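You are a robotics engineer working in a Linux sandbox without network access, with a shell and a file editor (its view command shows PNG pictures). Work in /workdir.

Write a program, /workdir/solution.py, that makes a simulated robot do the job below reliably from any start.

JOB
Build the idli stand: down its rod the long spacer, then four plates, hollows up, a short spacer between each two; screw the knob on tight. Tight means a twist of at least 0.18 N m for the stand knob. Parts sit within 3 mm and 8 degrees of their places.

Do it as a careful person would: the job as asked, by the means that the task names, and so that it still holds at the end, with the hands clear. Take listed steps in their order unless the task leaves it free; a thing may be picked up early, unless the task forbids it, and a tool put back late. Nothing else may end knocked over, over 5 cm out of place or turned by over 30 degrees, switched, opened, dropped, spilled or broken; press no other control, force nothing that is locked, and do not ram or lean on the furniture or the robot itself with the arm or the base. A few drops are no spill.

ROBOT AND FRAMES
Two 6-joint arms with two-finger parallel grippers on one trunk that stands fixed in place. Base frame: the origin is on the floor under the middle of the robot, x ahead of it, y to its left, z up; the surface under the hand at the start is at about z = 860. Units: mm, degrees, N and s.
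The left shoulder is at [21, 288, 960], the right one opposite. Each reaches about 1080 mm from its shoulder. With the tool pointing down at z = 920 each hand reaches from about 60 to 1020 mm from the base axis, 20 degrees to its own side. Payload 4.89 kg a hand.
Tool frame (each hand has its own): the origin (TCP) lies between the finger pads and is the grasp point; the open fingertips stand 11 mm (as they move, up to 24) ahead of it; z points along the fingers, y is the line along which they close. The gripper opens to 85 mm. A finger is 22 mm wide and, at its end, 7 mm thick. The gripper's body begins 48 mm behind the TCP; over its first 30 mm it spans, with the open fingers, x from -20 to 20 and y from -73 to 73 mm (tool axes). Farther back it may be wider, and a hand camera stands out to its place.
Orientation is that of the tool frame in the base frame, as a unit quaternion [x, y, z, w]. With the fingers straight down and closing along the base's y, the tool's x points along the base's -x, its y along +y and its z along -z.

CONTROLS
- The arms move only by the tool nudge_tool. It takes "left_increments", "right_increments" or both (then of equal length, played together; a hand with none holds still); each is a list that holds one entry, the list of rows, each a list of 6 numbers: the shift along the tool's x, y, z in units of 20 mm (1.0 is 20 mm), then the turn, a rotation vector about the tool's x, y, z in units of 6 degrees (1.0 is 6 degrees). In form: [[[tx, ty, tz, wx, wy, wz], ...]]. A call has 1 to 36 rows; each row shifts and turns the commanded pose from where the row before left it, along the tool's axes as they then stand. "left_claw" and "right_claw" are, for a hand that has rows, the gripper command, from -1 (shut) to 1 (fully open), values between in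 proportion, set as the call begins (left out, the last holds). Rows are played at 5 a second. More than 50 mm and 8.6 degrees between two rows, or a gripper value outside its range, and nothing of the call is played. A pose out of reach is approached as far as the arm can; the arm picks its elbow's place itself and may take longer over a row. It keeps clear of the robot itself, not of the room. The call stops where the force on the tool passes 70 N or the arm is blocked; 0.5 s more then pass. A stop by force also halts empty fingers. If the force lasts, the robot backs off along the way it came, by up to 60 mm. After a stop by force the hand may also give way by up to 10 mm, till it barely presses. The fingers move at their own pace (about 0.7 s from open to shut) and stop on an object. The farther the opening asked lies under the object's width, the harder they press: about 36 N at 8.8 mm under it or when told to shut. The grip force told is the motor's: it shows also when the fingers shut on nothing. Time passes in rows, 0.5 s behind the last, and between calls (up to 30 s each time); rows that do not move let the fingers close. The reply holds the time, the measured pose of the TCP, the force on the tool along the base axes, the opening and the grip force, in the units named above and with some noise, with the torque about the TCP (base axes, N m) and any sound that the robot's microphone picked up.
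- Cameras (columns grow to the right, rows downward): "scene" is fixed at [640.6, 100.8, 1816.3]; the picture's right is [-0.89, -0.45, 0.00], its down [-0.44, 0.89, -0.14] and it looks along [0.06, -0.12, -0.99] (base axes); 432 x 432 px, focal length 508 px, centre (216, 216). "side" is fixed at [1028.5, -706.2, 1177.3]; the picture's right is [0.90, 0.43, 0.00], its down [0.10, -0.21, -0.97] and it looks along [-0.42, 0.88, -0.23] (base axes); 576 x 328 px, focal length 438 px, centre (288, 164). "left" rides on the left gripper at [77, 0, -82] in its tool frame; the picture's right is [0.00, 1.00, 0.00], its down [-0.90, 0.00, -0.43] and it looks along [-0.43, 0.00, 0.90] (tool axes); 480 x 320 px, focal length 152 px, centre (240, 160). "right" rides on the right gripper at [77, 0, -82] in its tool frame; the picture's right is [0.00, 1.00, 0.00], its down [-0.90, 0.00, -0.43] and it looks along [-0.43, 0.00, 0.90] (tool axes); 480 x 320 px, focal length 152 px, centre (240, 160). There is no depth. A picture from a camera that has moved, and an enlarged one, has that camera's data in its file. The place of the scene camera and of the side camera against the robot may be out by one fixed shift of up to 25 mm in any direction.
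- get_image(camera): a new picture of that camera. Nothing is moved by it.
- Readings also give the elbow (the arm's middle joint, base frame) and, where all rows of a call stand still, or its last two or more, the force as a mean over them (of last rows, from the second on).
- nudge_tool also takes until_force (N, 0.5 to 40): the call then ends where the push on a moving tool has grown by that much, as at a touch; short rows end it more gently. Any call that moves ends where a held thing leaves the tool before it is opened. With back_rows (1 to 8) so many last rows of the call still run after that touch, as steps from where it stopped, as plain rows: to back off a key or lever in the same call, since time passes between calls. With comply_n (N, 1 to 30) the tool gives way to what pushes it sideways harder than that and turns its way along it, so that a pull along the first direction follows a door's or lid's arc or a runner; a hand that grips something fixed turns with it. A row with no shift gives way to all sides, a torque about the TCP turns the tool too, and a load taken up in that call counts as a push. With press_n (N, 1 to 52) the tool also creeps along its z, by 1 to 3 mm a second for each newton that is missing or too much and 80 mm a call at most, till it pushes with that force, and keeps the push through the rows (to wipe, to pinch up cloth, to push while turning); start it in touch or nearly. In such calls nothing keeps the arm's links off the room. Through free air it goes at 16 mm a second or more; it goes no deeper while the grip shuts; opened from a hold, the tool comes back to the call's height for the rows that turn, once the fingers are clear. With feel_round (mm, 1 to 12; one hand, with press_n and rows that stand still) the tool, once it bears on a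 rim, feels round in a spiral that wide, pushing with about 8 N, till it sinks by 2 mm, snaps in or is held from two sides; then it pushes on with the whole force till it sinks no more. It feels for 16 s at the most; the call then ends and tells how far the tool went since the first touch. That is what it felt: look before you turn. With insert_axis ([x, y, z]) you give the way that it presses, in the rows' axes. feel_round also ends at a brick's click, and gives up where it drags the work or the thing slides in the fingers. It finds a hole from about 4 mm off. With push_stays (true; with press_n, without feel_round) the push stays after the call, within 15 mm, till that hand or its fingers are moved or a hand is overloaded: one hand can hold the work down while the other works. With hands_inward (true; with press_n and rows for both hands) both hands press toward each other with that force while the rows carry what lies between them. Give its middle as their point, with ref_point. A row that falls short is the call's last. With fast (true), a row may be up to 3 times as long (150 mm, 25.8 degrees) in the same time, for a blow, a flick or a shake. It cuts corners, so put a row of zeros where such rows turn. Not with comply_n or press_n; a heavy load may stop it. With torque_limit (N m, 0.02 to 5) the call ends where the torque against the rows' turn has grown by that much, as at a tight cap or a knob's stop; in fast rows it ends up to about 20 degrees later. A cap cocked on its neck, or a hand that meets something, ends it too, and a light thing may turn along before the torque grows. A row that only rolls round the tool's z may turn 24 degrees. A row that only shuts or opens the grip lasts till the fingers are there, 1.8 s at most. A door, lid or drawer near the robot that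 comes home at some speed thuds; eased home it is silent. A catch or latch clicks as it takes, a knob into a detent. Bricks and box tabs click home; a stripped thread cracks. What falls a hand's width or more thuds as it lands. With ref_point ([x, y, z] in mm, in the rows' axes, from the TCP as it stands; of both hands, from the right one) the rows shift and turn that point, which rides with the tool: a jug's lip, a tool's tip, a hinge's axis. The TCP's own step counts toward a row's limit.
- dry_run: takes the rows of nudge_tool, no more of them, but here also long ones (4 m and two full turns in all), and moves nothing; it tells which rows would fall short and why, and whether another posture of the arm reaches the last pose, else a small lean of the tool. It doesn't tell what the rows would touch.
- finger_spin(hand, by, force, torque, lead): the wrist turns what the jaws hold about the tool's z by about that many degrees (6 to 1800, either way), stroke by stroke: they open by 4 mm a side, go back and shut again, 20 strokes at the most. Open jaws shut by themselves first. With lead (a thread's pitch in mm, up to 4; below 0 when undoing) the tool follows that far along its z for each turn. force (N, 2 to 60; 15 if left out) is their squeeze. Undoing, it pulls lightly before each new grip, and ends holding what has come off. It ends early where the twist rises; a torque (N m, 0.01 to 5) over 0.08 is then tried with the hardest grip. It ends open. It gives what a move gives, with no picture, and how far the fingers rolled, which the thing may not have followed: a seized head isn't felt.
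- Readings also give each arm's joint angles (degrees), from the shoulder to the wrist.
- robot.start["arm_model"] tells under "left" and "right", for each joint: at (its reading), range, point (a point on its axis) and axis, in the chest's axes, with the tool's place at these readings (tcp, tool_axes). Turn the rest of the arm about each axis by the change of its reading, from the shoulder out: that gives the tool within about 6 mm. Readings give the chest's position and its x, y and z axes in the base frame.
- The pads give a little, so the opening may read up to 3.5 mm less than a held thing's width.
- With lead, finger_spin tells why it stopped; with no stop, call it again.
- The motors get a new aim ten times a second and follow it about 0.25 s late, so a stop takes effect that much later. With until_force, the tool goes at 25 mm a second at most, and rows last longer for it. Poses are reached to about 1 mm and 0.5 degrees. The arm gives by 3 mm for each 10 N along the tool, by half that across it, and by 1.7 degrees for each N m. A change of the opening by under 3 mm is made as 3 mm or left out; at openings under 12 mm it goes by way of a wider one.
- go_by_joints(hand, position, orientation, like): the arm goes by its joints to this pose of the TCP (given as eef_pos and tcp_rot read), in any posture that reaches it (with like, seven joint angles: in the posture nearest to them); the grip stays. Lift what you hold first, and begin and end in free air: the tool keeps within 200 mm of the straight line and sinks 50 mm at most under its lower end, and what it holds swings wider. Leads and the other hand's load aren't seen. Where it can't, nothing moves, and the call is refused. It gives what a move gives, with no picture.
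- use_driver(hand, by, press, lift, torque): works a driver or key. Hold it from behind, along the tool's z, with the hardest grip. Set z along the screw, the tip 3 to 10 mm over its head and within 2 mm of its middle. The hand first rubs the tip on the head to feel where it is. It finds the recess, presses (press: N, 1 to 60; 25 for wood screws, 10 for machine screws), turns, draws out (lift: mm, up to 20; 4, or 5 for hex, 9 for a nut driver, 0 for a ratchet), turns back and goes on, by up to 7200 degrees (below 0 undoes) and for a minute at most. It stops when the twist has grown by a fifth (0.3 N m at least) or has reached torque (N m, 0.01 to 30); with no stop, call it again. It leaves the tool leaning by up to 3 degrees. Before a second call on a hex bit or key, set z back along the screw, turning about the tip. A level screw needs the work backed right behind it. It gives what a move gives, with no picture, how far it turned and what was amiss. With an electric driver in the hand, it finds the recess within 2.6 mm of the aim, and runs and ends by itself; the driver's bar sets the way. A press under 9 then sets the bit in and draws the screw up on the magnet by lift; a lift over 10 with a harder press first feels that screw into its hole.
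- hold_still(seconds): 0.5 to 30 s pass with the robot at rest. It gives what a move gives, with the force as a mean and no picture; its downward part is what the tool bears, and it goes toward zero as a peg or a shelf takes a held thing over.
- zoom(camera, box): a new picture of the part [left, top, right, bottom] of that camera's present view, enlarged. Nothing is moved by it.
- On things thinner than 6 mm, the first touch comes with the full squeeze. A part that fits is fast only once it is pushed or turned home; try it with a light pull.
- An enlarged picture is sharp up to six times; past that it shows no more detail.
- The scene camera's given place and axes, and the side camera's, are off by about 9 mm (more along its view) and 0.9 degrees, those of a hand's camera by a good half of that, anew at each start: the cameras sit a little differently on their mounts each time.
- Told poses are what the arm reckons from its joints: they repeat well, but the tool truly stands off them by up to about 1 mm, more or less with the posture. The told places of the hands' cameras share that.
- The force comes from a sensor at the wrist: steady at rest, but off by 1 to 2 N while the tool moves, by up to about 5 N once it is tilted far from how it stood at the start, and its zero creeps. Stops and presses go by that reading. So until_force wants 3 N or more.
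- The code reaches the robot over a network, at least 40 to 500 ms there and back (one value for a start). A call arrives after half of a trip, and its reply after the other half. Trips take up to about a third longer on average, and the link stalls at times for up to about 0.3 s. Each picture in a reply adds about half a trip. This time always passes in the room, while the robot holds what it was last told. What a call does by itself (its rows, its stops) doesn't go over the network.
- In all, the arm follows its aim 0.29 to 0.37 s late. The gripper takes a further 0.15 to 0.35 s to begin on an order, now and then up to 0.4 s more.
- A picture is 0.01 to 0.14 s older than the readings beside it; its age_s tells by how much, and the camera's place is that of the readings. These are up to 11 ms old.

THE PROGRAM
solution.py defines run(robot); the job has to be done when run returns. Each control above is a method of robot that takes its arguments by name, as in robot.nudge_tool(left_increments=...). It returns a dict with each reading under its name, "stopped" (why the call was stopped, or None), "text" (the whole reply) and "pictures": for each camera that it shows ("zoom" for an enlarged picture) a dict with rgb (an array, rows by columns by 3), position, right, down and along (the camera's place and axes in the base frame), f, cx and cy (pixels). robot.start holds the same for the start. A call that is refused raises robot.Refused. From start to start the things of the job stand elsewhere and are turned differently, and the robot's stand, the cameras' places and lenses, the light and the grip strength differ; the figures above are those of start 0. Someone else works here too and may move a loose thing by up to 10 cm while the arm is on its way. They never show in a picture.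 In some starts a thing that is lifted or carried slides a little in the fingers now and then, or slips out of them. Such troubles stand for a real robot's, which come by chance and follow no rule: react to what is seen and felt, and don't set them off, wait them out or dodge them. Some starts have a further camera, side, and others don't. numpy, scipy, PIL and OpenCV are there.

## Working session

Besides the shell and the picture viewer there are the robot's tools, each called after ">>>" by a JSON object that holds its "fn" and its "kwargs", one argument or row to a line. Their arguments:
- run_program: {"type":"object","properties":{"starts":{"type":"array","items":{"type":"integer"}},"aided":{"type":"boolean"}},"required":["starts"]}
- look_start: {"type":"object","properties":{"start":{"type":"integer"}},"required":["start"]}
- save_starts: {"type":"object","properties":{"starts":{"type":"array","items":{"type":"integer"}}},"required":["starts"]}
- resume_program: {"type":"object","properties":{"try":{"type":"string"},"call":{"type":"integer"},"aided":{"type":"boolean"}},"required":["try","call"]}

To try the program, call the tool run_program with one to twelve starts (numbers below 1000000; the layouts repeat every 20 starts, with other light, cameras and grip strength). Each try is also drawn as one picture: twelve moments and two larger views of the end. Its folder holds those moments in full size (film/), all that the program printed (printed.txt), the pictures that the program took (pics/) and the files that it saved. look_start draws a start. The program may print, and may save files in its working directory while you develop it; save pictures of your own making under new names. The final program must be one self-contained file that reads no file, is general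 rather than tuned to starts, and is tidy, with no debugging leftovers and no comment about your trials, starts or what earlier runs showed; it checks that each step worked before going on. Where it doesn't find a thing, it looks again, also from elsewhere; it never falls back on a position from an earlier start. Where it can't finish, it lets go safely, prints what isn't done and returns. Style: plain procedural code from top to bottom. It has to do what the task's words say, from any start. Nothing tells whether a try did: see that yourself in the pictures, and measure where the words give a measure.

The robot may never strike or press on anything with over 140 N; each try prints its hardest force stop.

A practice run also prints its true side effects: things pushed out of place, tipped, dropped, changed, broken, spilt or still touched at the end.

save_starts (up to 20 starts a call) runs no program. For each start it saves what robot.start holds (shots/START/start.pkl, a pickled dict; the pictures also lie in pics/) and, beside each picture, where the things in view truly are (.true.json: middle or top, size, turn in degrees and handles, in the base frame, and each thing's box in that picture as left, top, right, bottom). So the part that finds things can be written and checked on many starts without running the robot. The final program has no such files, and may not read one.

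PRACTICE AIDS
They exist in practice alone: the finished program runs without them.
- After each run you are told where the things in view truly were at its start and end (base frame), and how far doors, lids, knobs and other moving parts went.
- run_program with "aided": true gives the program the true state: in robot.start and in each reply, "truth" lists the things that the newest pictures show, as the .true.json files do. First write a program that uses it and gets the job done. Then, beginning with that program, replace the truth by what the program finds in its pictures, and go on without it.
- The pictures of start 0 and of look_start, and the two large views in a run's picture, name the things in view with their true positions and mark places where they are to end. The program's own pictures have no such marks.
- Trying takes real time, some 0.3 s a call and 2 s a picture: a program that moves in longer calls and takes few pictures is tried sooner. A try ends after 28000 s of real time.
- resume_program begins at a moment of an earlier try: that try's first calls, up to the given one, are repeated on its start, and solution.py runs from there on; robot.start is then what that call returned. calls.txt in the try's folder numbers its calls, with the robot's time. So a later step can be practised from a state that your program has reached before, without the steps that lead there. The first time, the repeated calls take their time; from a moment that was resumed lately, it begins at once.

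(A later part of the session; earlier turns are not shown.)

```bash
cd /workdir && sed -n 1,700p final.py
```

```text
"""Builds the idli stand: long spacer, four plates with short spacers between them, and the knob screwed on tight.

The hand cameras are calibrated on the counter's speckles and survey it. Each part is found by fitting its edges,
set upright if it isn't, taken, checked in the hand, and lowered down the rod by touch. A part that has moved or
slipped is looked for again.
"""
from functools import lru_cache
from itertools import product
from types import SimpleNamespace

import cv2
import numpy as np
from scipy import ndimage
from scipy.optimize import least_squares
from scipy.spatial.transform import Rotation

# Lengths are in mm, angles in degrees, forces in N.
UP = np.array([0.0, 0.0, 1.0])
COUNTER = 860.0  # rough height of the counter; the cameras measure it
BOARD = 8.0  # thickness of the parts board
FOOT, ROD = 12.0, 153.0  # heights of the foot's top and of the rod's tip over the stand's underside
TRAVEL = 225.0  # height of the TCP over the counter at which a hand clears the rod
CARRY = 15.0  # step per row with a part in the hand
SPAN = 820  # how far to each side of the board's middle the counter is searched
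TIGHT = 0.3  # N m: the 0.18 asked, up to 0.05 for the friction that the hand's press adds, and a margin

ORDER = ["long spacer"] + ["plate", "short spacer"] * 3 + ["plate", "knob"]
SMALL = ("long spacer", "short spacer", "knob")
# half: half the height; radius: the largest; width: where it is gripped; mouth: the bore's lower end, from the middle;
# shape: what the camera sees of it close by; askew: the lean from which on it has to be set upright first;
# grip, tilt: the height of the lowest finger corner, from the middle, and the tool's tilt
SPACER = dict(radius=8, width=16, askew=8)
SIZES = {
    "long spacer": SimpleNamespace(half=13, mouth=-13, shape="long spacer", grip=0, tilt=50, **SPACER),
    "short spacer": SimpleNamespace(half=7, mouth=-7, shape="short spacer", grip=-5.5, tilt=45, **SPACER),
    "plate": SimpleNamespace(half=12, radius=69, width=18, mouth=-4, shape="hub", askew=3, grip=1, tilt=45),
    "knob": SimpleNamespace(half=14, radius=14.5, width=29, mouth=-14, shape="knob", askew=8),
}


class GiveUp(Exception):
    """A step can't be finished."""


# ---------------------------------------------------------------- arms
# A pose is [x, y, z, heading, tilt]: the fingers lean by tilt from straight down toward heading.
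# With a positive tilt the hand camera rides on top. Headings aren't wrapped: they stand for the wrist's winding.
# A sixth number, if there is one, banks the fingers to the left of the heading, so that one comes under the other.

def direction(heading, tilt=90.0):
    """Unit vector that leans by tilt from straight up toward heading."""
    heading, tilt = np.radians([heading, tilt])
    return np.array([np.sin(tilt) * np.cos(heading), np.sin(tilt) * np.sin(heading), np.cos(tilt)])


def tool_axes(heading, tilt, bank=0.0):
    axes = np.column_stack([direction(heading, 90 - tilt), direction(heading - 90), direction(heading, 180 - tilt)])
    return axes @ Rotation.from_euler("x", bank, degrees=True).as_matrix() if bank else axes


def pose_with(point, at, *angles):
    """The pose with some angles that brings a point of the tool frame to a place."""
    return np.r_[at - tool_axes(*angles) @ point, angles]


def shifted(pose, shift):
    return np.r_[pose[:3] + shift, pose[3:]]


def apart(first, second):
    """The distance between places, as seen from above."""
    return np.hypot(*(first - second)[..., :2].T)


def make_arm(robot, name):
    start = robot.start
    side = -1 if name == "left" else 1
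    arm = SimpleNamespace(robot=robot, name=name, side=side, reply=start, lens=np.zeros(6), counter=None, load=None)
    arm.base = np.array(start["chest position"]) + start["arm_model"][name]["point"][0]
    place, arm.axes = measured(arm)
    heading = np.degrees(np.arctan2(arm.axes[1, 0], arm.axes[0, 0]))
    arm.pose = np.r_[place, side * (side * heading % 360), 0.0]
    arm.rest = np.r_[arm.base + [340, -30 * side, 240], 90.0 * side, 0.0]
    camera = start["pictures"][name]
    arm.mount = dict(camera, position=arm.axes.T @ (camera["position"] - place),
                     **{key: arm.axes.T @ camera[key] for key in ("right", "down", "along")})
    return arm


def reading(arm, key):
    return np.array(arm.reply[f"{arm.name}_{key}"], float)


def measured(arm):
    return reading(arm, "eef_pos"), Rotation.from_quat(reading(arm, "tcp_rot")).as_matrix()


def arm_balls(arm, pose):
    """Balls (x, y, z, radius) that enclose the wrist and the forearm at a pose.
    None where the joints don't reach the pose, or where the other hand is parked."""
    axes = tool_axes(*pose[3:])
    wrist = pose[:3] - 242 * axes[:, 2]
    away, parked = wrist - arm.base, arm.rest[:3] * [1, -1, 1]
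    if np.hypot(*away[:2]) < 220 or min(apart(wrist, parked), apart(pose[:3], parked)) < 210:
        return None
    swing = np.degrees(np.arctan2(away[1], away[0]) - arm.side * np.arcsin(134 / np.hypot(*away[:2])))
    outward = direction(swing - 90 * arm.side)
    link = -arm.side * np.cross(axes[:, 2], outward)
    link /= np.linalg.norm(link)
    roll = arm.side * np.degrees(np.arctan2(np.cross(-link, axes[:, 0]) @ axes[:, 2], -link @ axes[:, 0]))
    wound = 180 - arm.side * (pose[3] - swing)
    end = wrist - 100 * link + 134 * outward
    span = np.linalg.norm(end - arm.base)
    if not 220 < span < 806 or abs(roll) > 165 or abs(roll - wound) > 90 or abs(axes[:, 2] @ outward) > 0.9:
        return None
    back = (arm.base - end) / span
    cosine = (span ** 2 + 392 ** 2 - 425 ** 2) / (2 * span * 392)
    to_elbow = cosine * back + np.sqrt(1 - cosine ** 2) * arm.side * np.cross(back, outward)
    middles = [wrist - 50 * link, end - 134 * outward, end - 67 * outward]
    return np.c_[middles + [end + step * to_elbow for step in (0, 70, 140, 210, 280)], [52, 55, 62, 75, 65, 60, 60, 60]]


def reaches(arm, pose):
    return arm_balls(arm, pose) is not None


def between(start, end, step=40.0, turn=8.0):
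    """Evenly spaced poses that lead from one pose to another."""
    gap = end - start
    count = int(np.ceil(max(np.linalg.norm(gap[:3]) / step, np.linalg.norm(gap[3:]) / turn, 1)))
    return start + np.outer(np.arange(1, count + 1) / count, gap)


def play(arm, rows, **options):
    arm.reply = arm.robot.nudge_tool(**{f"{arm.name}_increments": [np.asarray(rows, float).tolist()]}, **options)
    return arm.reply["stopped"]


def move(arm, goal, step=40.0, **options):
    """Goes straight to a pose. Returns why the arm stopped early, or None."""
    for _ in range(6):
        start, poses, rows = arm.pose, between(arm.pose, goal, step), []
        for pose in poses[:35]:
            twist = Rotation.from_matrix(arm.axes.T @ tool_axes(*pose[3:])).as_rotvec(degrees=True)
            twist *= 8.5 / max(np.linalg.norm(twist), 8.5)
            rows.append(np.r_[arm.axes.T @ (pose - arm.pose)[:3] / 20, twist / 6])
            arm.pose, arm.axes = pose, arm.axes @ Rotation.from_rotvec(twist, degrees=True).as_matrix()
        stopped = play(arm, rows + [np.zeros(6)], **options)
        place, axes = measured(arm)
        way = arm.pose - start
        if stopped:
            swing = Rotation.from_matrix(tool_axes(*start[3:]).T @ axes).magnitude()
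            if np.linalg.norm(way[:3]) > np.linalg.norm(way[3:]):
                share = (place - start[:3]) @ way[:3] / (way[:3] @ way[:3])
            else:
                share = np.degrees(swing) / max(np.linalg.norm(way[3:]), 1)
            arm.pose = start + np.clip(share, 0, 1) * way
            arm.axes = tool_axes(*arm.pose[3:])
        # Each pose is reached with some scatter, so the commanded pose is followed through a filter.
        error = place - arm.pose[:3]
        twist = Rotation.from_matrix(arm.axes.T @ axes).as_rotvec()
        arm.pose = shifted(arm.pose, error * (1.0 if np.linalg.norm(error) > 2 else 0.2))
        arm.axes = arm.axes @ Rotation.from_rotvec(twist * (1.0 if np.linalg.norm(twist) > 0.03 else 0.2)).as_matrix()
        if stopped or len(poses) <= 35:
            break
    return stopped


def set_jaws(arm, opening):
    """Opens or shuts the fingers and returns the opening that they reach."""
    play(arm, np.zeros((6, 6)), **{f"{arm.name}_claw": opening / 42.5 - 1})
    return float(reading(arm, "opening"))


def overhead(job, pose):
    """A pose, raised to travel height if it is lower."""
    return np.r_[pose[:2], max(pose[2], job.counter + TRAVEL), pose[3:]]


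def fly(job, arm, goal, step=40.0):
    """Takes a hand up, over everything and down to a pose. Returns whether it got there."""
    start, end = overhead(job, arm.pose), overhead(job, goal)
    route = [start, end, goal]
    if not all(reaches(arm, pose) for pose in between(start, end)):
        route[1:1] = [np.r_[arm.rest[:3], arm.side * np.clip(arm.side * pose[3], 0, 310), 0] for pose in (start, end)]
    for pose in route:
        if np.abs(pose - arm.pose).max() > 1.5 and move(arm, pose, step):
            break
    return np.linalg.norm((goal - arm.pose)[:3]) < 4


def travel(job, arm, goal, step=40.0):
    """Flies a hand to a pose, with the other arm out of the way."""
    for other in job.arms:
        if other is not arm and np.linalg.norm((other.pose - other.rest)[:3]) > 30:
            fly(job, other, other.rest)
    fly(job, arm, goal, step)


# ---------------------------------------------------------------- pictures

def with_lens(picture, lens):
    """A picture's camera data, put right by a small shift (mm) and turn (degrees) in its own axes."""
    axes = Rotation.from_matrix(np.column_stack([picture[key] for key in ("right", "down", "along")]))
    right, down, along = (axes * Rotation.from_rotvec(lens[3:6], degrees=True)).as_matrix().T
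    return dict(picture, position=picture["position"] + axes.apply(lens[:3]), right=right, down=down, along=along)


def project(picture, points):
    offset = points - picture["position"]
    scale = picture["f"] / np.maximum(offset @ picture["along"], 1)
    return np.stack([picture["cx"] + scale * (offset @ picture["right"]),
                     picture["cy"] + scale * (offset @ picture["down"])], -1)


def on_level(picture, pixels, z):
    """Where the rays through some pixels meet a level plane."""
    slopes = (pixels - [picture["cx"], picture["cy"]]) / picture["f"]
    rays = picture["along"] + slopes @ np.array([picture["right"], picture["down"]])
    return picture["position"] + rays * (z - picture["position"][2]) / rays[..., 2:]


def sample(image, pixels):
    """An image's values at rows and columns of pixel places; zero outside of it."""
    return cv2.remap(image, (pixels - 0.5).astype(np.float32), None, cv2.INTER_LINEAR)


def take(arm, box=None):
    """A picture of a hand's camera, whole or enlarged, placed by the hand's own reading."""
    if box is None:
        picture = arm.robot.get_image(camera=arm.name)["pictures"][arm.name]
    else:
        picture = arm.robot.zoom(camera=arm.name, box=[int(edge) for edge in box])["pictures"]["zoom"]
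    offset = sum(picture[key] * (arm.mount[key] @ arm.mount["position"]) for key in ("right", "down", "along"))
    return with_lens(dict(picture, position=reading(arm, "eef_pos") + offset), arm.lens)


def close_up(arm, point, height):
    """An enlarged picture that spans at least so many mm around a point."""
    place, axes = measured(arm)
    camera = with_lens(arm.mount, arm.lens)
    point = axes.T @ (point - place)
    size = np.array(camera["rgb"].shape[1::-1])
    share = height * camera["f"] / ((point - camera["position"]) @ camera["along"]) / size[1]
    half = size * np.clip(share, 1 / 6, 2 / 3) / 2
    middle = np.clip(project(camera, point), half, size - half)
    return take(arm, np.r_[middle - half, middle + half])


def viewing_pose(job, arm, target, heading, tilt):
    """The pose at travel height whose camera sees a target clear of the fingers."""
    forward = tool_axes(heading, tilt)[:, 2]
    pose = pose_with(arm.mount["position"], target, heading, tilt)
    return shifted(pose, forward * (job.counter + TRAVEL - pose[2]) / forward[2])


def overlook(job, arm, target, heading, tilt):
    """A whole picture of a target's surroundings, from as near to the viewing pose as the arm gets."""
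    handy = np.r_[arm.base[0] + 450, arm.base[1], job.counter + TRAVEL, 90 * arm.side, 0]
    poses = between(viewing_pose(job, arm, target, heading, tilt), handy, 10, 3)
    travel(job, arm, next(pose for pose in poses if reaches(arm, pose)))
    return take(arm)


def look_round(job, target, height):
    """Close-ups of a target from three directions that the stand leaves open."""
    options = []
    for arm in job.arms:
        for heading, tilt in product(arm.side * np.arange(40, 360, 20), (35, 20, 0, -20, -35)):
            pose = viewing_pose(job, arm, target, heading, tilt)
            sight = -tool_axes(heading, tilt)[:, 2]
            ray = target + np.outer(np.arange(0, 200, 10), sight)
            hidden = job.rod is not None and stacked(job) and np.any(
                (apart(ray, job.rod) < 76) & (ray[:, 2] > job.rod[2] - ROD + 36) & (ray[:, 2] < top_deck(job)[2] + 5))
            if reaches(arm, pose) and not hidden and abs(pose[1] - job.middle[1]) < SPAN:
                options.append((arm, pose, sight))
    nearest = min(job.arms, key=lambda arm: np.linalg.norm(target - arm.base))
    chosen = []

    def worth(option):
        arm, pose, sight = option
        novelty = min([np.linalg.norm(sight - other[2]) for other in chosen] + [0.6])
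        return novelty + 0.2 * (arm is nearest) + pose[4] / 300 - abs(pose[3] - 60 * arm.side) / 1500

    for _ in range(min(3, len(options))):
        chosen.append(max(options, key=worth))
    pictures = []
    for arm, pose, _ in sorted(chosen, key=lambda option: (option[0].side, abs(option[1][3] - option[0].pose[3]))):
        travel(job, arm, pose)
        pictures.append(close_up(arm, target, height))
    return pictures


# ---------------------------------------------------------------- the counter

def blur(image, sigma):
    return cv2.GaussianBlur(image, (0, 0), sigma)


def log_colours(picture):
    return np.log(picture["rgb"].astype(np.float32) + 8)


def blueness(picture):
    """Close to 1 where a picture shows the blue board, else close to 0."""
    colours = blur(log_colours(picture), 0.6)
    return np.clip((colours[..., 2] - colours[..., 0] - 0.25) / 0.2, 0, 1)


def level_grid(job, step, z):
    x, y = np.meshgrid(np.arange(-560, 280, step), np.arange(-SPAN, SPAN, step))
    return np.stack([job.middle[0] + x, job.middle[1] + y, np.full(x.shape, z)], -1)


def grain(picture, grid):
    """The fine pattern that a picture shows on a level grid; zero on the board and out of view."""
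    pixels = project(picture, grid)
    step = grid[0, 1, 0] - grid[0, 0, 0]
    seen = (sample(1 - blueness(picture), pixels) > 0.9) & ((pixels[..., 1] - picture["cy"]) / picture["f"] < 0.75)
    grey = sample(log_colours(picture).mean(2), pixels) * seen
< truncated lines 321-395 >
...urn False
    outline = cv2.minAreaRect(np.float32(grid[patches == areas.argmax() + 1][:, :2]))
    job.board = SimpleNamespace(middle=np.array(outline[0]), half=np.array(outline[1]) / 2,
                                axes=np.array([direction(outline[2])[:2], direction(outline[2] + 90)[:2]]))
    return True


def off_board(job, points):
    """How far points lie outside the board's outline; below zero inside."""
    return (np.abs((points[..., :2] - job.board.middle) @ job.board.axes.T) - job.board.half).max(-1)


def floor_at(job, points, margin=0.0):
    return job.counter + BOARD * (off_board(job, points) < margin)


def find_board(job):
    for x, y in ((700, 100), (700, 400), (450, 200), (900, 200)):
        pictures = [overlook(job, arm, np.r_[x, -y * arm.side, job.counter], 60 * arm.side, 30) for arm in job.arms]
        job.middle = np.array([x + 150.0, 0.0])
        if trace_board(job, pictures):
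            job.middle = job.board.middle
            return
    raise GiveUp("the parts board was not found")


def round_patches(job, pictures, heights, inner, outer):
    """Places where the surface is hidden out to the inner radius and bare from the outer one on.
    Those come first that are clearest and not far from the board."""
    radii = 2 * np.hypot(*np.mgrid[-45:46, -45:46])
    core, rim = np.float32(radii <= inner), np.float32((radii >= outer) & (radii <= outer + 7))
    scores = []
    for height in heights:
        grid = level_grid(job, 2.0, height)
        bare, seen = see_through(pictures, grid)
        scores.append(cv2.filter2D((seen - bare) / (seen + 0.3), -1, core / core.sum() - rim / rim.sum()))
    score = blur(np.max(scores, 0), 1.5)
    peaks = (score == ndimage.maximum_filter(score, int(outer))) & (score > 0.25)
    peaks &= (grid[..., 0] > job.front - 5) & (np.abs(grid[..., 1] - job.middle[1]) < SPAN - 30)
    remoteness = np.clip(off_board(job, grid[peaks]) - 100, 0, 150) / 1000
    return grid[peaks][np.argsort(remoteness - score[peaks])]


def trace_front(job, pictures):
    """Finds the counter's front edge."""
    grid = level_grid(job, 5.0, job.counter)
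    bare_share = (see_through(pictures, grid)[0] > 2).mean(0)
    job.front = grid[0, np.argmax(bare_share > 0.13), 0]


def map_clutter(job, pictures):
    """Columns (x, y, radius, bottom, top) that enclose all that isn't a known part, as far as the pictures bound it."""
    cells = level_grid(job, 12.0, job.counter)
    blocked = cells[..., 0] > job.front + 40
    for middle, radius in [(part.middle, reach_of(part)) for part in job.parts] + [(job.rod, 69)]:
        blocked &= np.hypot(*(cells - middle).T[:2]).T > radius + 12
    tops = cells[..., 2].copy()
    for height in range(12, 220, 10):
        blocked &= see_through(pictures, cells + height * UP)[0] < 1.2
        tops[blocked] = job.counter + height + 5
    job.clutter = np.dstack([cells[..., :2], np.full(tops.shape, 10.0), cells[..., 2], tops])[tops > job.counter]


# ---------------------------------------------------------------- round parts in pictures
# A part is given by its profile: (radius, height) corners, with the height counted from the part's middle.
# Each corner but the first and the last is a circular edge; upright walls show as outlines.

def spacer_profile(half):
    upper = [(7.9, half), (4.6, half), (3.4, half - 1.2), (3.4, 0)]
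    return [(radius, -height) for radius, height in upper[::-1]] + upper


PROFILES = {
    "long spacer": spacer_profile(13),
    "short spacer": spacer_profile(7),
    "knob": ((0, -4), (3.1, -12.8), (4.4, -14), (8.9, -14), (8.9, -4), (14.1, -1), (14.1, 11), (0, 14)),
    "plate": ((66, -12), (69.3, 3), (65, -0.5), (8.9, -0.5), (8.9, 12), (4.3, 12), (3.4, 11), (3.4, -12)),
    "upturned plate": ((66, -12), (69.3, -3), (66, 1.5), (8.9, 1.5), (8.9, 4), (4.3, 4), (3.4, 3), (3.4, -12)),
    "hub": ((8.9, 3), (8.9, 12), (4.3, 12), (3.4, 11), (3.4, 3)),
    "rod": ((2.9, -9), (2.9, -0.8), (2.1, 0), (0, 0)),
}


@lru_cache(maxsize=None)
def edges_seen(kind, slant):
    """Points on the edges that show from so many degrees off a part's axis, and the step along the edge at each."""
    profile = np.array(PROFILES[kind], float)
    points, steps = [], []
    for radius, height in profile[1:-1]:
        count = int(np.clip(3 * radius, 16, 48))
        turn = np.arange(count) * 2 * np.pi / count
        points.append(np.c_[radius * np.cos(turn), radius * np.sin(turn), np.full(count, height)])
        steps.append(np.c_[-np.sin(turn), np.cos(turn), np.zeros(count)] * 2 * np.pi * radius / count)
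    for (radius, low), (next_radius, high) in zip(profile, profile[1:]):
        if radius == next_radius and high > low + 3:
            wall = np.array([[0, side * radius, height] for side in (-1, 1) for height in np.arange(low + 1, high, 2)])
            points.append(wall)
            steps.append(np.tile(2 * UP, (len(wall), 1)))
    points, steps = np.vstack(points), np.vstack(steps)
    solid = cv2.fillPoly(np.zeros((400, 800), np.uint8), [np.int32(10 * (profile + [2, 20]))], 1)
    rays = points[:, None] + np.outer([0.7, 1.5, 3, 5, 8, 12, 18], direction(0, slant))
    section = np.stack([np.hypot(rays[..., 0], rays[..., 1]), rays[..., 2]], -1)
    hidden = sample(cv2.erode(solid, np.ones((5, 5))), 10 * (section + [2, 20])).any(1)
    return points[~hidden], steps[~hidden]


def edge_field(picture, spread):
    """Sharp edges of a picture, whatever their contrast, as doubled directions, spread over so many pixels."""
    fields = picture.setdefault("fields", {})
    if not fields:
        colours = blur(log_colours(picture), 0.8)
        across, down = cv2.Sobel(colours, -1, 1, 0) / 8, cv2.Sobel(colours, -1, 0, 1) / 8
        doubled = np.dstack([(across ** 2 - down ** 2).mean(2), (2 * across * down).mean(2)])
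        fields[0] = doubled / (blur(np.linalg.norm(doubled, axis=2), 2.5) + 2e-4)[..., None]
    spread = round(spread * 2) / 2
    if spread not in fields:
        fields[spread] = blur(fields[0], spread) * np.hypot(1, spread)
    return fields[spread]


def match(pictures, kind, middles, axis, spread):
    """How well a part's edges are borne out, to within spread mm, at each of some places, and their length."""
    total, length = np.zeros(len(middles)), 0.0
    centre = middles.mean(0)
    for picture in pictures:
        eye = (picture["position"] - centre) / np.linalg.norm(picture["position"] - centre)
        sideways = np.cross(axis, eye + 1e-6)
        sideways /= np.linalg.norm(sideways)
        axes = np.array([np.cross(sideways, axis), sideways, axis])
        points, steps = (part @ axes for part in edges_seen(kind, 3 * round(np.degrees(np.arccos(axis @ eye)) / 3)))
        camera = np.array([picture[key] for key in ("right", "down", "along")])
        scale = picture["f"] / np.maximum((centre - picture["position"]) @ camera[2], 50)
        run = (project(picture, centre + points + steps / 2) - project(picture, centre + points - steps / 2)) / scale
        run = run[:, 0] + 1j * run[:, 1]
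        normals = -run ** 2 / (np.abs(run) + 1e-9)
        weights = np.float32([normals.real, normals.imag]).T.ravel()
        field = edge_field(picture, spread * scale)
        origins, points = np.float32((middles - picture["position"]) @ camera.T), np.float32(points @ camera.T)
        for first in range(0, len(middles), 4000):
            x, y, z = (origins[first:first + 4000, i, None] + points[:, i] for i in range(3))
            z = picture["f"] / np.maximum(z, 1)
            found = cv2.remap(field, x * z + (picture["cx"] - 0.5), y * z + (picture["cy"] - 0.5), cv2.INTER_LINEAR)
            total[first:first + 4000] += found.reshape(len(x), -1) @ weights
        length += np.abs(run).sum()
    return total / length, length / len(pictures)


def lattice(reach, step):
    """Shifts on a lattice that reaches so far along x, y and z."""
    lines = [np.arange(-(span // step), span // step + 1) * step for span in reach]
    return np.stack(np.meshgrid(*lines, indexing="ij"), -1).reshape(-1, 3)


def refine(pictures, kind, middle, axis, free=(1, 1, 1), may_tilt=False):
    """Settles a part on the edges near a first guess; free tells along which of x, y and z it may shift."""
    for step in (1.2, 0.6, 0.3, 0.15):
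        for _ in range(4):
            axes = [axis]
            if may_tilt:
                nudges = np.linalg.svd(axis[None])[2][1:] * step / (60 if "plate" in kind else 12)
                axes += [(axis + nudge) / np.linalg.norm(axis + nudge) for nudge in (*nudges, *-nudges)]
            middles = middle + lattice(free, 1) * step
            fits, lengths = zip(*(match(pictures, kind, middles, tried, 0.8 * step) for tried in axes))
            turn, shift = np.unravel_index(np.argmax(fits), (len(axes), len(middles)))
            middle, axis = middles[shift], axes[turn]
            if turn == 0 and shift == len(middles) // 2:
                break
    return SimpleNamespace(kind=kind, middle=middle, axis=axis, fit=fits[turn][shift], length=lengths[turn])


def fit_near(pictures, kind, middle, reach, axis=UP, may_tilt=False):
    """The best place for a part of known attitude within some reach of a first guess."""
    middles = middle + lattice(reach, 1.0)
    best = middles[match(pictures, kind, middles, axis, 0.6)[0].argmax()]
    return refine(pictures, kind, best, axis, np.sign(reach), may_tilt)


def attitudes(kind):
    """Evenly spread directions in which a loose part's axis may point."""
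    step, last = (6, 18) if "plate" in kind else (15, 180 if kind == "knob" else 90)
    return [direction(heading, tilt) for tilt in range(0, last + 1, step)
            for heading in np.linspace(0, 360, max(1, round(360 / step * np.sin(np.radians(tilt)))), endpoint=False)]


def depth_under(kind, axis):
    """How far a part reaches down from its middle."""
    radii, heights = np.transpose(PROFILES[kind])
    return np.max(radii * np.hypot(*axis[:2]) - heights * axis[2])


def fit_loose(pictures, kind, spots):
    """The best place and attitude for a part that rests on one of some spots."""
    guesses = []
    for axis in attitudes(kind):
        middles = spots + depth_under(kind, axis) * UP
        fits, length = match(pictures, kind, middles, axis, 1.2)
        guesses.append((fits.max() * np.sqrt(length), middles[fits.argmax()], axis))
    unlike = []
    for _, middle, axis in sorted(guesses, key=lambda guess: -guess[0]):
        if all(axis @ turned < 0.9 or apart(middle, placed) > 6 for placed, turned in unlike):
            unlike.append((middle, axis))
    parts = [refine(pictures, kind, middle, axis, may_tilt=True) for middle, axis in unlike[:9]]
    return max(parts, key=lambda part: part.fit * np.sqrt(part.length))


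def fit_plate(pictures, spot):
    """The best place and attitude for a plate that lies near a spot of the counter, either side up."""
    level = fit_near(pictures, "plate", spot + 16 * UP, (14, 14, 5), may_tilt=True)
    if level.fit > 1.35:
        return level
    spots = spot + lattice((44, 44, 4), 2.0) * [1, 1, 2]
    upright, upturned = (fit_loose(pictures, shape, spots) for shape in ("plate", "upturned plate"))
    upturned.kind, upturned.axis = "plate", -upturned.axis
    return max(level, upright, upturned, key=lambda part: part.fit)


# ---------------------------------------------------------------- finding the parts

def lean_of(part):
    """Degrees by which a part is off standing upright."""
    return np.degrees(np.arccos(np.clip(part.axis[2], -1, 1)))


def reach_of(part):
    """The radius of a part's footprint."""
    size = SIZES[part.kind]
    return size.radius if lean_of(part) < 8 else np.hypot(size.radius, size.half)


def stacked(job):
    return job.done.count("plate")


def top_deck(job):
    """The middle of the top plate's deck, or of the bare foot's top."""
    return job.rod + (FOOT - ROD + 30 * stacked(job)) * UP


def seat_of(job, kind):
    """Where the middle of the next part belongs."""
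    height = sum(SIZES[below].half - SIZES[below].mouth for below in job.done)
    return job.rod + (FOOT - ROD + height - SIZES[kind].mouth) * UP


def missing(job, *kinds):
    found = job.done + [part.kind for part in job.parts]
    return any(found.count(kind) < ORDER.count(kind) for kind in kinds)


def is_doubtful(part):
    """Whether a fit might be a glint or the end of a handle, which can pass for a spacer, most of all a leaning one."""
    return "spacer" in part.kind and part.fit < (1.2 if 10 < lean_of(part) < 80 else 0.95)


def enlist(job, part, last_resort=False):
    """Adds a part that was seen to the loose parts, if it is a new one. Returns whether it did."""
    if part.fit < 0.7 or not missing(job, part.kind) or apart(part.middle, job.rod) < 12:
        return False
    if any(apart(part.middle, other.middle) < 12 for other in job.parts):
        return False
    if is_doubtful(part) and not last_resort:
        job.maybe.append(part)
        return False
    if "spacer" in part.kind and part.axis[2] < 0:
        part.axis = -part.axis
    resting = floor_at(job, part.middle) + SIZES[part.kind].half
    part.fallen = lean_of(part) > min(SIZES[part.kind].askew, 5) or abs(part.middle[2] - resting) > 3
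    if not part.fallen:
        part.middle, part.axis = np.r_[part.middle[:2], resting], UP
    job.parts.append(part)
    return True


def find_small(job, pictures, spots):
    """Adds the small part that fits some pictures best on one of some spots. Returns whether a new one lies there."""
    for part in job.parts:
        spots = spots[apart(spots, part.middle) > 14]
    if not (pictures and len(spots)):
        return False
    parts = [fit_loose(pictures, kind, spots) for kind in SMALL]
    return enlist(job, max(parts, key=lambda part: part.fit * np.sqrt(part.length)))


def inspect(job, spot, kind=None, reach=12):
    """Takes a close look at a spot where a plate, or else any small part, may lie. Returns whether a new part does."""
    if kind == "plate":
        spot = np.r_[spot[:2], job.counter]
        pictures = look_round(job, spot + 18 * UP, 190)
        return bool(pictures) and enlist(job, fit_plate(pictures, spot))
    spot = np.r_[spot[:2], floor_at(job, spot)]
    spots = spot + lattice((reach, reach, 8 * (abs(off_board(job, spot)) < reach + 13)), 2.0)
    return find_small(job, look_round(job, spot + 12 * UP, 100), spots[apart(spots, job.rod) > 50])


def inspect_dish(job, middle):
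    """Looks for a small part that has fallen into a plate or onto the foot, given the middle of its deck."""
    spots = middle + lattice((60, 60, 12), 2.0)
    spots = spots[(np.abs(apart(spots, middle) - 38) < 22) & (spots[:, 2] < middle[2] + 3)]
    find_small(job, look_round(job, middle + 8 * UP, 170), spots)


def survey(job, shift):
    """Pictures of the counter round the board, or shifted from there, with their bare surfaces marked."""
    pictures = []
    for arm in job.arms:
        own = []
```

```bash
cd /workdir && sed -n 700,1040p final.py
```

```text
        own = []
        for x, y, heading, tilt in ((-280, 330, 110, 0), (-120, 200, 150, 0), (-30, 160, 100, 10), (-110, 60, 70, 40),
                                    (30, 120, 50, 25), (-170, 150, 45, 5), (-150, 330, 70, 15)):
            target = np.r_[job.middle + shift + [x, -y * arm.side], job.counter]
            own.append(overlook(job, arm, target, heading * arm.side, tilt))
        if arm.counter is None:
            calibrate(job, arm, own)
            own = [with_lens(picture, arm.lens) for picture in own]
        pictures += own
    job.counter = np.mean([arm.counter for arm in job.arms])
    mark_bare(job, pictures)
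    if not any(shift):
        trace_board(job, pictures)
        trace_front(job, pictures)
    return pictures


def find_stand(job, pictures, former):
    """Finds the rod's tip, where it was before, or by way of the foot or the top plate. Returns whether it did."""
    foot = round_patches(job, pictures, [job.counter + BOARD + 8], 45, 51)
    stack = round_patches(job, pictures, [job.counter + BOARD + FOOT + 33 + 30 * max(stacked(job) - 1, 0)], 66, 72)
    for spot in [*former, *foot[:0 if stacked(job) else 4], *stack[:4]]:
        guess = np.r_[spot[:2], floor_at(job, spot, 20) + ROD]
        close = look_round(job, guess, 50)
        tip = fit_near(close, "rod", guess, (12, 12, 0)) if close else None
        if tip is not None and tip.fit > 0.5:
            job.rod = tip.middle
            return True
    return False


def find_parts(job, pictures, empty):
    """Looks closely at whatever may be one of the missing parts, but for the spots that are known to be empty."""
    board = job.counter + BOARD
    for spot in round_patches(job, pictures, [board + 15], 66, 72)[:12]:
        plates = [part.middle for part in job.parts if part.kind == "plate"]
        if missing(job, "plate") and min(apart(spot, middle) for middle in plates + [job.rod]) > 90:
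            inspect(job, spot, "plate")
    limit = len(empty) + 6
    for spot in round_patches(job, pictures, [board + 4, board + 14, board + 26], 6, 18):
        known = [(job.rod, 48)] + [(part.middle, reach_of(part)) for part in job.parts] + [(seen, 8) for seen in empty]
        new = all(apart(spot, middle) > radius for middle, radius in known)
        if new and len(empty) < limit and missing(job, *SMALL) and not inspect(job, spot):
            empty.append(spot)


def search_nooks(job):
    """Looks for missing small parts round and on the foot, and in the plates."""
    for heading in range(0, 360, 45):
        if missing(job, *SMALL):
            inspect(job, job.rod + 66 * direction(heading), reach=26)
    for deck in [top_deck(job)] + [part.middle for part in job.parts if part.kind == "plate"]:
        if missing(job, *SMALL):
            inspect_dish(job, deck)


def take_stock(job):
    """Finds the stand, the loose parts and the clutter anew, from further places while something is missing."""
    former_rod, former_parts = [] if job.rod is None else [job.rod], job.parts
    job.rod, job.parts, job.maybe, pictures, empty = None, [], [], [], []
    for shift in ((0, 0), (-90, -120), (-90, 120), (-90, -400), (-90, 400)):
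        pictures += survey(job, np.array(shift))
        if job.rod is None and not find_stand(job, pictures, former_rod):
            continue
        while former_parts:
            part = former_parts.pop()
            inspect(job, part.middle, part.kind)
        find_parts(job, pictures, empty)
        if not any(shift):
            search_nooks(job)
        if not missing(job, *SIZES):
            break
    if job.rod is None:
        raise GiveUp("the stand was not found")
    for part in sorted(job.maybe, key=lambda part: -part.fit):
        if all(apart(part.middle, spot) > 12 for spot in job.misses):
            enlist(job, part, last_resort=True)
    map_clutter(job, pictures)


def next_part(job, kind):
    """The loose part of a kind to take next: one that has fallen, or else the nearest to the stand."""
    if not any(part.kind == kind for part in job.parts):
        take_stock(job)
    parts = [part for part in job.parts if part.kind == kind]
    if not parts:
        raise GiveUp(f"no {kind} was found")
    return min(parts, key=lambda part: (not part.fallen, apart(part.middle, job.rod)))


# ---------------------------------------------------------------- planning grips
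# A grip names the arm, its pose and its way in, the part's width between the fingers and the gap with which they
# go round it. Grips are scored; after one has failed, job.doubt blurs the scores, so that others get their turn.

CORNER = np.array([-11.0, 0.0, 24.3])  # the fingers' lowest corner in the tool frame, at a positive tilt
LOWER_TIP = np.array([0.0, 49.5, 11.0])  # the lowest corner of the wide open fingers, at a positive bank
KNOB_HOLD = np.array([0.0, 0.0, 20.7])  # the knob's middle in the tool frame while it is screwed on
KNOB_GAP = 42.0  # opening with which the fingers pass round the knob on the rod
HOLLOW = 34.0  # radius of the sphere that a plate's hollow is cut from


@lru_cache(maxsize=None)
def hand_balls(opening):
    """Balls (x, y, z, radius) in the tool frame that enclose the hand; those of radius 2 are the fingertips."""
    half = opening / 2
    balls = [(0, 0, z, 40) for z in (-115, -145, -175, -205)] + [(0, 0, -242, 52), (84, 0, -96, 22), (58, 0, -115, 12)]
    for x, y in product((-1, 1), repeat=2):
        balls += [(9 * x, y * (half + 5), 22.3, 2), (3 * x, y * (half + 5), 22.3, 2), (9 * x, y * (half + 2), 22.3, 2),
                  (6 * x, y * (half + 3.5), 13, 4.5), (6 * x, y * (half + 5), 1, 7), (10 * x, y * (half + 10), -18, 10),
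                  (8 * x, y * (half + 22), -35, 12), (-45, 8 * y, -100 + 9 * x, 14), (0, y * (39 + 17 * x), -66, 20)]
    return np.array(balls, float)


def surroundings(job, near, without=None, stand=True, sure=False):
    """What stands around a place, as columns (x, y, radius, bottom, top), and the hollow that a part lies in."""
    base = job.rod[2] - ROD
    columns, hollow = [], None
    dishes = [(part.middle, 0, part is without) for part in job.parts if part.kind == "plate"]
    if stand:
        for radius, top in ((3, job.rod[2]), (9, seat_of(job, "knob")[2] - 14), (48, base + FOOT - 3)):
            columns.append((*job.rod[:2], radius, 0, top))
        dishes += [(top_deck(job), base + 36, False)] * (stacked(job) > 0)
    for middle, bottom, in_hand in dishes:
        rim = [middle + 66 * direction(heading) for heading in range(0, 360, 6)]
        columns += [(x, y, 4, bottom + 4, z + 3) for x, y, z in rim]
        columns += [(*middle[:2], 66, bottom, middle[2] - 0.5)] * (not in_hand)
        if without is not None and not in_hand and apart(without.middle, middle) < 55:
            underside = without.middle[2] - depth_under(without.kind, without.axis)
            if -16 < underside - middle[2] < -4:
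                hollow = np.r_[without.middle[:2], middle[2] - 12 + HOLLOW]
    for part in job.parts:
        if part is not without:
            radius = 9 if part.kind == "plate" else reach_of(part)
            columns.append((*part.middle[:2], radius, 0, part.middle[2] + depth_under(part.kind, -part.axis)))
    # The pictures overrate the clutter's height, so unless one can be sure, its upper part is only avoided if possible.
    capped = job.clutter if sure else np.minimum(job.clutter, [np.inf] * 4 + [job.counter + 50])
    firm, doubtful = np.vstack([np.reshape(columns, (-1, 5)), capped]), job.clutter[job.clutter[:, 4] > capped[:, 4]]
    return SimpleNamespace(firm=firm[apart(firm[:, :3], near) < 450], doubtful=doubtful, hollow=hollow)


def gaps_to(columns, balls, overhangs):
    """The gap between each ball and each column; unless overhangs count, the columns reach down to the counter."""
    sideways = np.hypot(balls[:, :1] - columns[:, 0], balls[:, 1:2] - columns[:, 1]) - columns[:, 2]
    upward = np.maximum(balls[:, 2:3] - columns[:, 4], (columns[:, 3] - balls[:, 2:3]) * overhangs)
    return np.hypot(np.maximum(sideways, 0), np.maximum(upward, 0)) - balls[:, 3:]


def way_in(job, pose):
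    """From a low pose to where the hand hovers before it: straight up, or backward out from under the stack."""
    if stacked(job) and apart(pose[:3], job.rod) < 125 and pose[2] < job.rod[2] - ROD + 40:
        return -55 * tool_axes(*pose[3:])[:, 2]
    return 35 * UP


def room(job, arm, pose, gap, around):
    """A score for the room that the hand has at a pose and on its way in; None where it can't take the pose."""
    way = way_in(job, pose)
    wrist = arm_balls(arm, pose)
    if wrist is None or not reaches(arm, overhead(job, shifted(pose, way))):
        return None
    tips, rest = 8.0, 20.0
    for share in (0, 1) if way[0] == 0 else (0, 0.25, 0.5, 0.75, 1):
        balls = hand_balls(gap + 12 * (share == 1))
        middles = np.vstack([pose[:3] + balls[:, :3] @ tool_axes(*pose[3:]).T, wrist[:, :3]]) + share * way
        balls = np.c_[middles, np.r_[balls[:, 3], wrist[:, 3]]]
        if np.any(middles[:, 2] - floor_at(job, middles, balls[:, 3]) < balls[:, 3] * 1.2 - 1):
            return None
        gaps = gaps_to(around.firm, balls, share < 1)
        if around.hollow is not None:
            inside = HOLLOW - np.linalg.norm(middles - around.hollow, axis=1) - balls[:, 3]
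            gaps = np.where(around.firm[:, 2] == 66, np.maximum(gaps, inside[:, None]), gaps)
        gaps = gaps.min(1, initial=20.0)
        tips, rest = min(tips, gaps[balls[:, 3] < 5].min()), min(rest, gaps[balls[:, 3] > 5].min())
        if tips < 0 or rest < 1:
            return None
    clear = gaps_to(around.doubtful, balls - np.r_[way, 0], False).min(initial=50.0)
    return tips + 0.6 * rest + 0.2 * clear - 25 * (clear < 0)


def ranked(job, arm, poses, width, around):
    """The grips at those of some poses that leave the hand room, the roomiest and easiest first."""
    grips = []
    for pose in poses:
        for margin in (13, 6):
            score = room(job, arm, pose, round(width) + margin, around)
            if score is not None:
                score += margin - abs(pose[3] - 65 * arm.side) / 25 + job.doubt * job.chance.normal()
                grips.append(SimpleNamespace(arm=arm, pose=pose, way=way_in(job, pose), width=width,
                                             gap=width + margin, score=score))
                break
    return sorted(grips, key=lambda grip: -grip.score)


def passable(job, arm, start, end):
    return all(reaches(arm, pose) for pose in between(overhead(job, start), overhead(job, end)))


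def sighting_poses(job, kind, pose):
    """Two poses short of the rod from which its tip shows past the part in the hand."""
    back = -direction(pose[3]) * (130 if kind == "plate" else 70)
    return [shifted(overhead(job, pose), back + aside * direction(pose[3] + 90)) for aside in (35, -35)]


def plan_threading(job, part):
    """A grip for an upright spacer or plate, with the pose in which to seat it, or None."""
    size, seat = SIZES[part.kind], seat_of(job, part.kind)
    ends = (part.middle, surroundings(job, part.middle, part)), (seat, surroundings(job, seat, part, stand=False))
    plans = []
    for arm in job.arms:
        picks, puts = (ranked(job, arm, [pose_with(CORNER, middle + size.grip * UP, heading, size.tilt)
                                         for heading in arm.side * np.arange(0, 400, 10)], size.width, around)
                       for middle, around in ends)
        plans += product(picks, puts[:10])
    for pick, put in sorted(plans, key=lambda plan: -plan[0].score - plan[1].score):
        if passable(job, pick.arm, pick.pose, np.mean(sighting_poses(job, part.kind, put.pose), 0)):
            return pick, put
    return None


def stroke_range(arm, place):
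    """The highest and the lowest heading at which the upright tool can stand at a place, or None."""
    headings = [heading for heading in arm.side * np.arange(-90, 450, 5)
                if reaches(arm, np.r_[place, heading, 0])]
    return (max(headings) - 5, min(headings) + 5) if len(headings) > 20 else None


def screwing_arms(job):
    return [arm for arm in job.arms if stroke_range(arm, job.rod + 95 * UP)]


def plan_screwing(job, part):
    """A grip from above for the upright knob, or None."""
    around, grips = surroundings(job, part.middle, part), []
    for arm in screwing_arms(job):
        poses = [pose_with(KNOB_HOLD, part.middle, heading, 0) for heading in arm.side * np.arange(0, 400, 10)]
        grips += ranked(job, arm, poses, SIZES["knob"].width, around)[:1]
    grip = max(grips, key=lambda grip: grip.score - np.linalg.norm(job.rod - grip.arm.base) / 50, default=None)
    return grip and (grip, None)


def free_spots(job, part):
    """Level places for setting a part down, the best first: roomy, near, and well back from the counter's edge."""
    spots = level_grid(job, 40.0, 0.0).reshape(-1, 3)
    spots = spots[(np.abs(off_board(job, spots)) > reach_of(part) + 15) & (spots[:, 0] > job.front + 150)
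                  & (np.abs(apart(spots, job.rod) - 280) < 130)]
    spots[:, 2] = floor_at(job, spots)
    arms = screwing_arms(job) if part.kind == "knob" else job.arms
    scored = []
    for spot in spots:
        columns = surroundings(job, spot, part).firm
        gap = (apart(columns[:, :3], spot) - columns[:, 2]).min(initial=160)
        if gap > reach_of(part) + 25 and min(apart(spot, arm.base) for arm in arms) < 720:
            score = gap - apart(spot, part.middle) / 10 + min(spot[0] - job.front, 300) / 5
            scored.append((score + 10 * job.doubt * job.chance.normal(), spot))
    return [spot for _, spot in sorted(scored, key=lambda entry: -entry[0])[:12]]


@lru_cache(maxsize=None)
def holding_point(kind, *bounds):
    """Where in the tool frame to hold a part's middle, or None. Each bound is a tilt of the tool, and how far
    the fingers may then reach down from that middle."""
    if kind == "knob":
        return np.array([0.0, 0.0, 18.0])
    if kind == "plate":
        return CORNER - tool_axes(0, bounds[0][0]).T @ UP
    points = np.array([0, 0, 14.0]) + lattice((16, 0, 16), 0.5)
    for tilt, depth in bounds:
        up = tool_axes(0, tilt).T @ UP
        points = points[points @ up - min(up @ CORNER, up @ (CORNER * [-1, 1, 1])) <= depth]
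    return points[np.linalg.norm(points - [0, 0, 14], axis=1).argmin()] if len(points) else None


def handlings(part, heading, tilt):
    """Ways to hold a part with the tool turned so, and to tip it by tilting the tool:
    their merit, the held point, the tool's tilt afterwards, and the part's depth under its middle then."""
    endwise = abs(part.axis @ direction(heading + 90))
    depth = depth_under(part.kind, part.axis)
    first = (tilt, round(depth - 1.5, 1))
    for higher in (0,) if part.kind == "plate" else (0, 3.5) if endwise < 0.9 else (0, 3.5, 7):
        hold = holding_point(part.kind, first) - higher * tool_axes(0, tilt).T @ UP
        yield -2 * higher - 60 * endwise * np.sqrt(1 - min(endwise, 1) ** 2), hold, tilt, depth
    if endwise > 0.12 or part.kind == "plate":
        return
    # Raising the tool's tilt takes as much off the part's lean toward the heading.
    toward = np.degrees(np.arctan2(part.axis @ direction(heading), part.axis[2]))
    goals = {0: 100}
    if part.kind != "knob":
        goals |= {180: 100, -180: 100}
    elif abs(toward) > 100:
        goals |= {90: 50, -90: 50}
    for goal, merit in goals.items():
        after, depth = np.clip(tilt + toward - goal, -45, 60), depth_under(part.kind, direction(0, goal))
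        hold = holding_point(part.kind, first, (round(after), round(depth + 2.5, 1)))
        if abs(tilt + toward - goal - after) < 6 and hold is not None:
            yield merit, hold, after, depth


def plan_shift(job, part):
    """A grip, a pose and a free spot for setting a part down, upright if one grip allows that; or None."""
    around = surroundings(job, part.middle, part)
    bearing = np.degrees(np.arctan2(part.axis[1], part.axis[0]))
    options = []
    for arm, heading in product(job.arms, bearing + 15 * np.arange(-38, 39)):
        slant = np.degrees(np.arccos(np.clip(part.axis @ direction(heading + 90), -1, 1)))
        width = SIZES[part.kind].width
        if part.kind != "plate":
            width = depth_under(part.kind, direction(0, slant)) + depth_under(part.kind, -direction(0, slant))
        for tilt in (45,) if part.kind == "plate" else range(-45, 61, 15):
            if reaches(arm, np.r_[part.middle, heading, tilt]):
                for merit, hold, after, depth in handlings(part, heading, tilt):
                    for grip in ranked(job, arm, [pose_with(hold, part.middle, heading, tilt)], width, around):
                        grip.score += merit - (abs(tilt - 10) + abs(after - 10)) / 20
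                        options.append((grip, hold, after, depth))
    spots = [(spot, surroundings(job, spot, part, sure=True)) for spot in free_spots(job, part)]
    for grip, hold, after, depth in sorted(options, key=lambda option: -option[0].score)[:40]:
        axis = tool_axes(*grip.pose[3:]).T @ part.axis
        for spot, there in spots:
            poses = [pose_with(hold, spot + (depth + 4) * UP, heading, after)
                     for heading in grip.arm.side * np.arange(30, 170, 15)]
            # A part that will still be lying is easiest to take again with its top toward the robot.
            for put in sorted(ranked(job, grip.arm, poses, grip.width, there),
                              key=lambda put: 15 * tool_axes(*put.pose[3:])[0] @ axis - put.score):
                if passable(job, grip.arm, grip.pose, put.pose):
                    return grip, put, spot
    return None


def inward_of(pose):
    """The level direction in which the fingers of a banked pose point."""
    return direction(pose[3] + 90 * np.sign(pose[5]))


def swing_over(part, pick, put):
    """The poses that take a plate, held by its rim, from one banked grip through the vertical to the other."""
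    laid = np.r_[part.middle + 30 * UP - 80 * inward_of(put.pose), put.pose[3:5], 0.85 * put.pose[5]]
    return [np.r_[part.middle + 120 * UP - 45 * inward_of(pick.pose), pick.pose[3:]],
            *(np.r_[part.middle + 165 * UP, grip.pose[3:5], 0] for grip in (pick, put)), shifted(laid, 80 * UP), laid]


def plan_turning(job, part):
    """Two banked grips just off an upturned plate's rim, to scoop it up and to lay it down again; or None.
```

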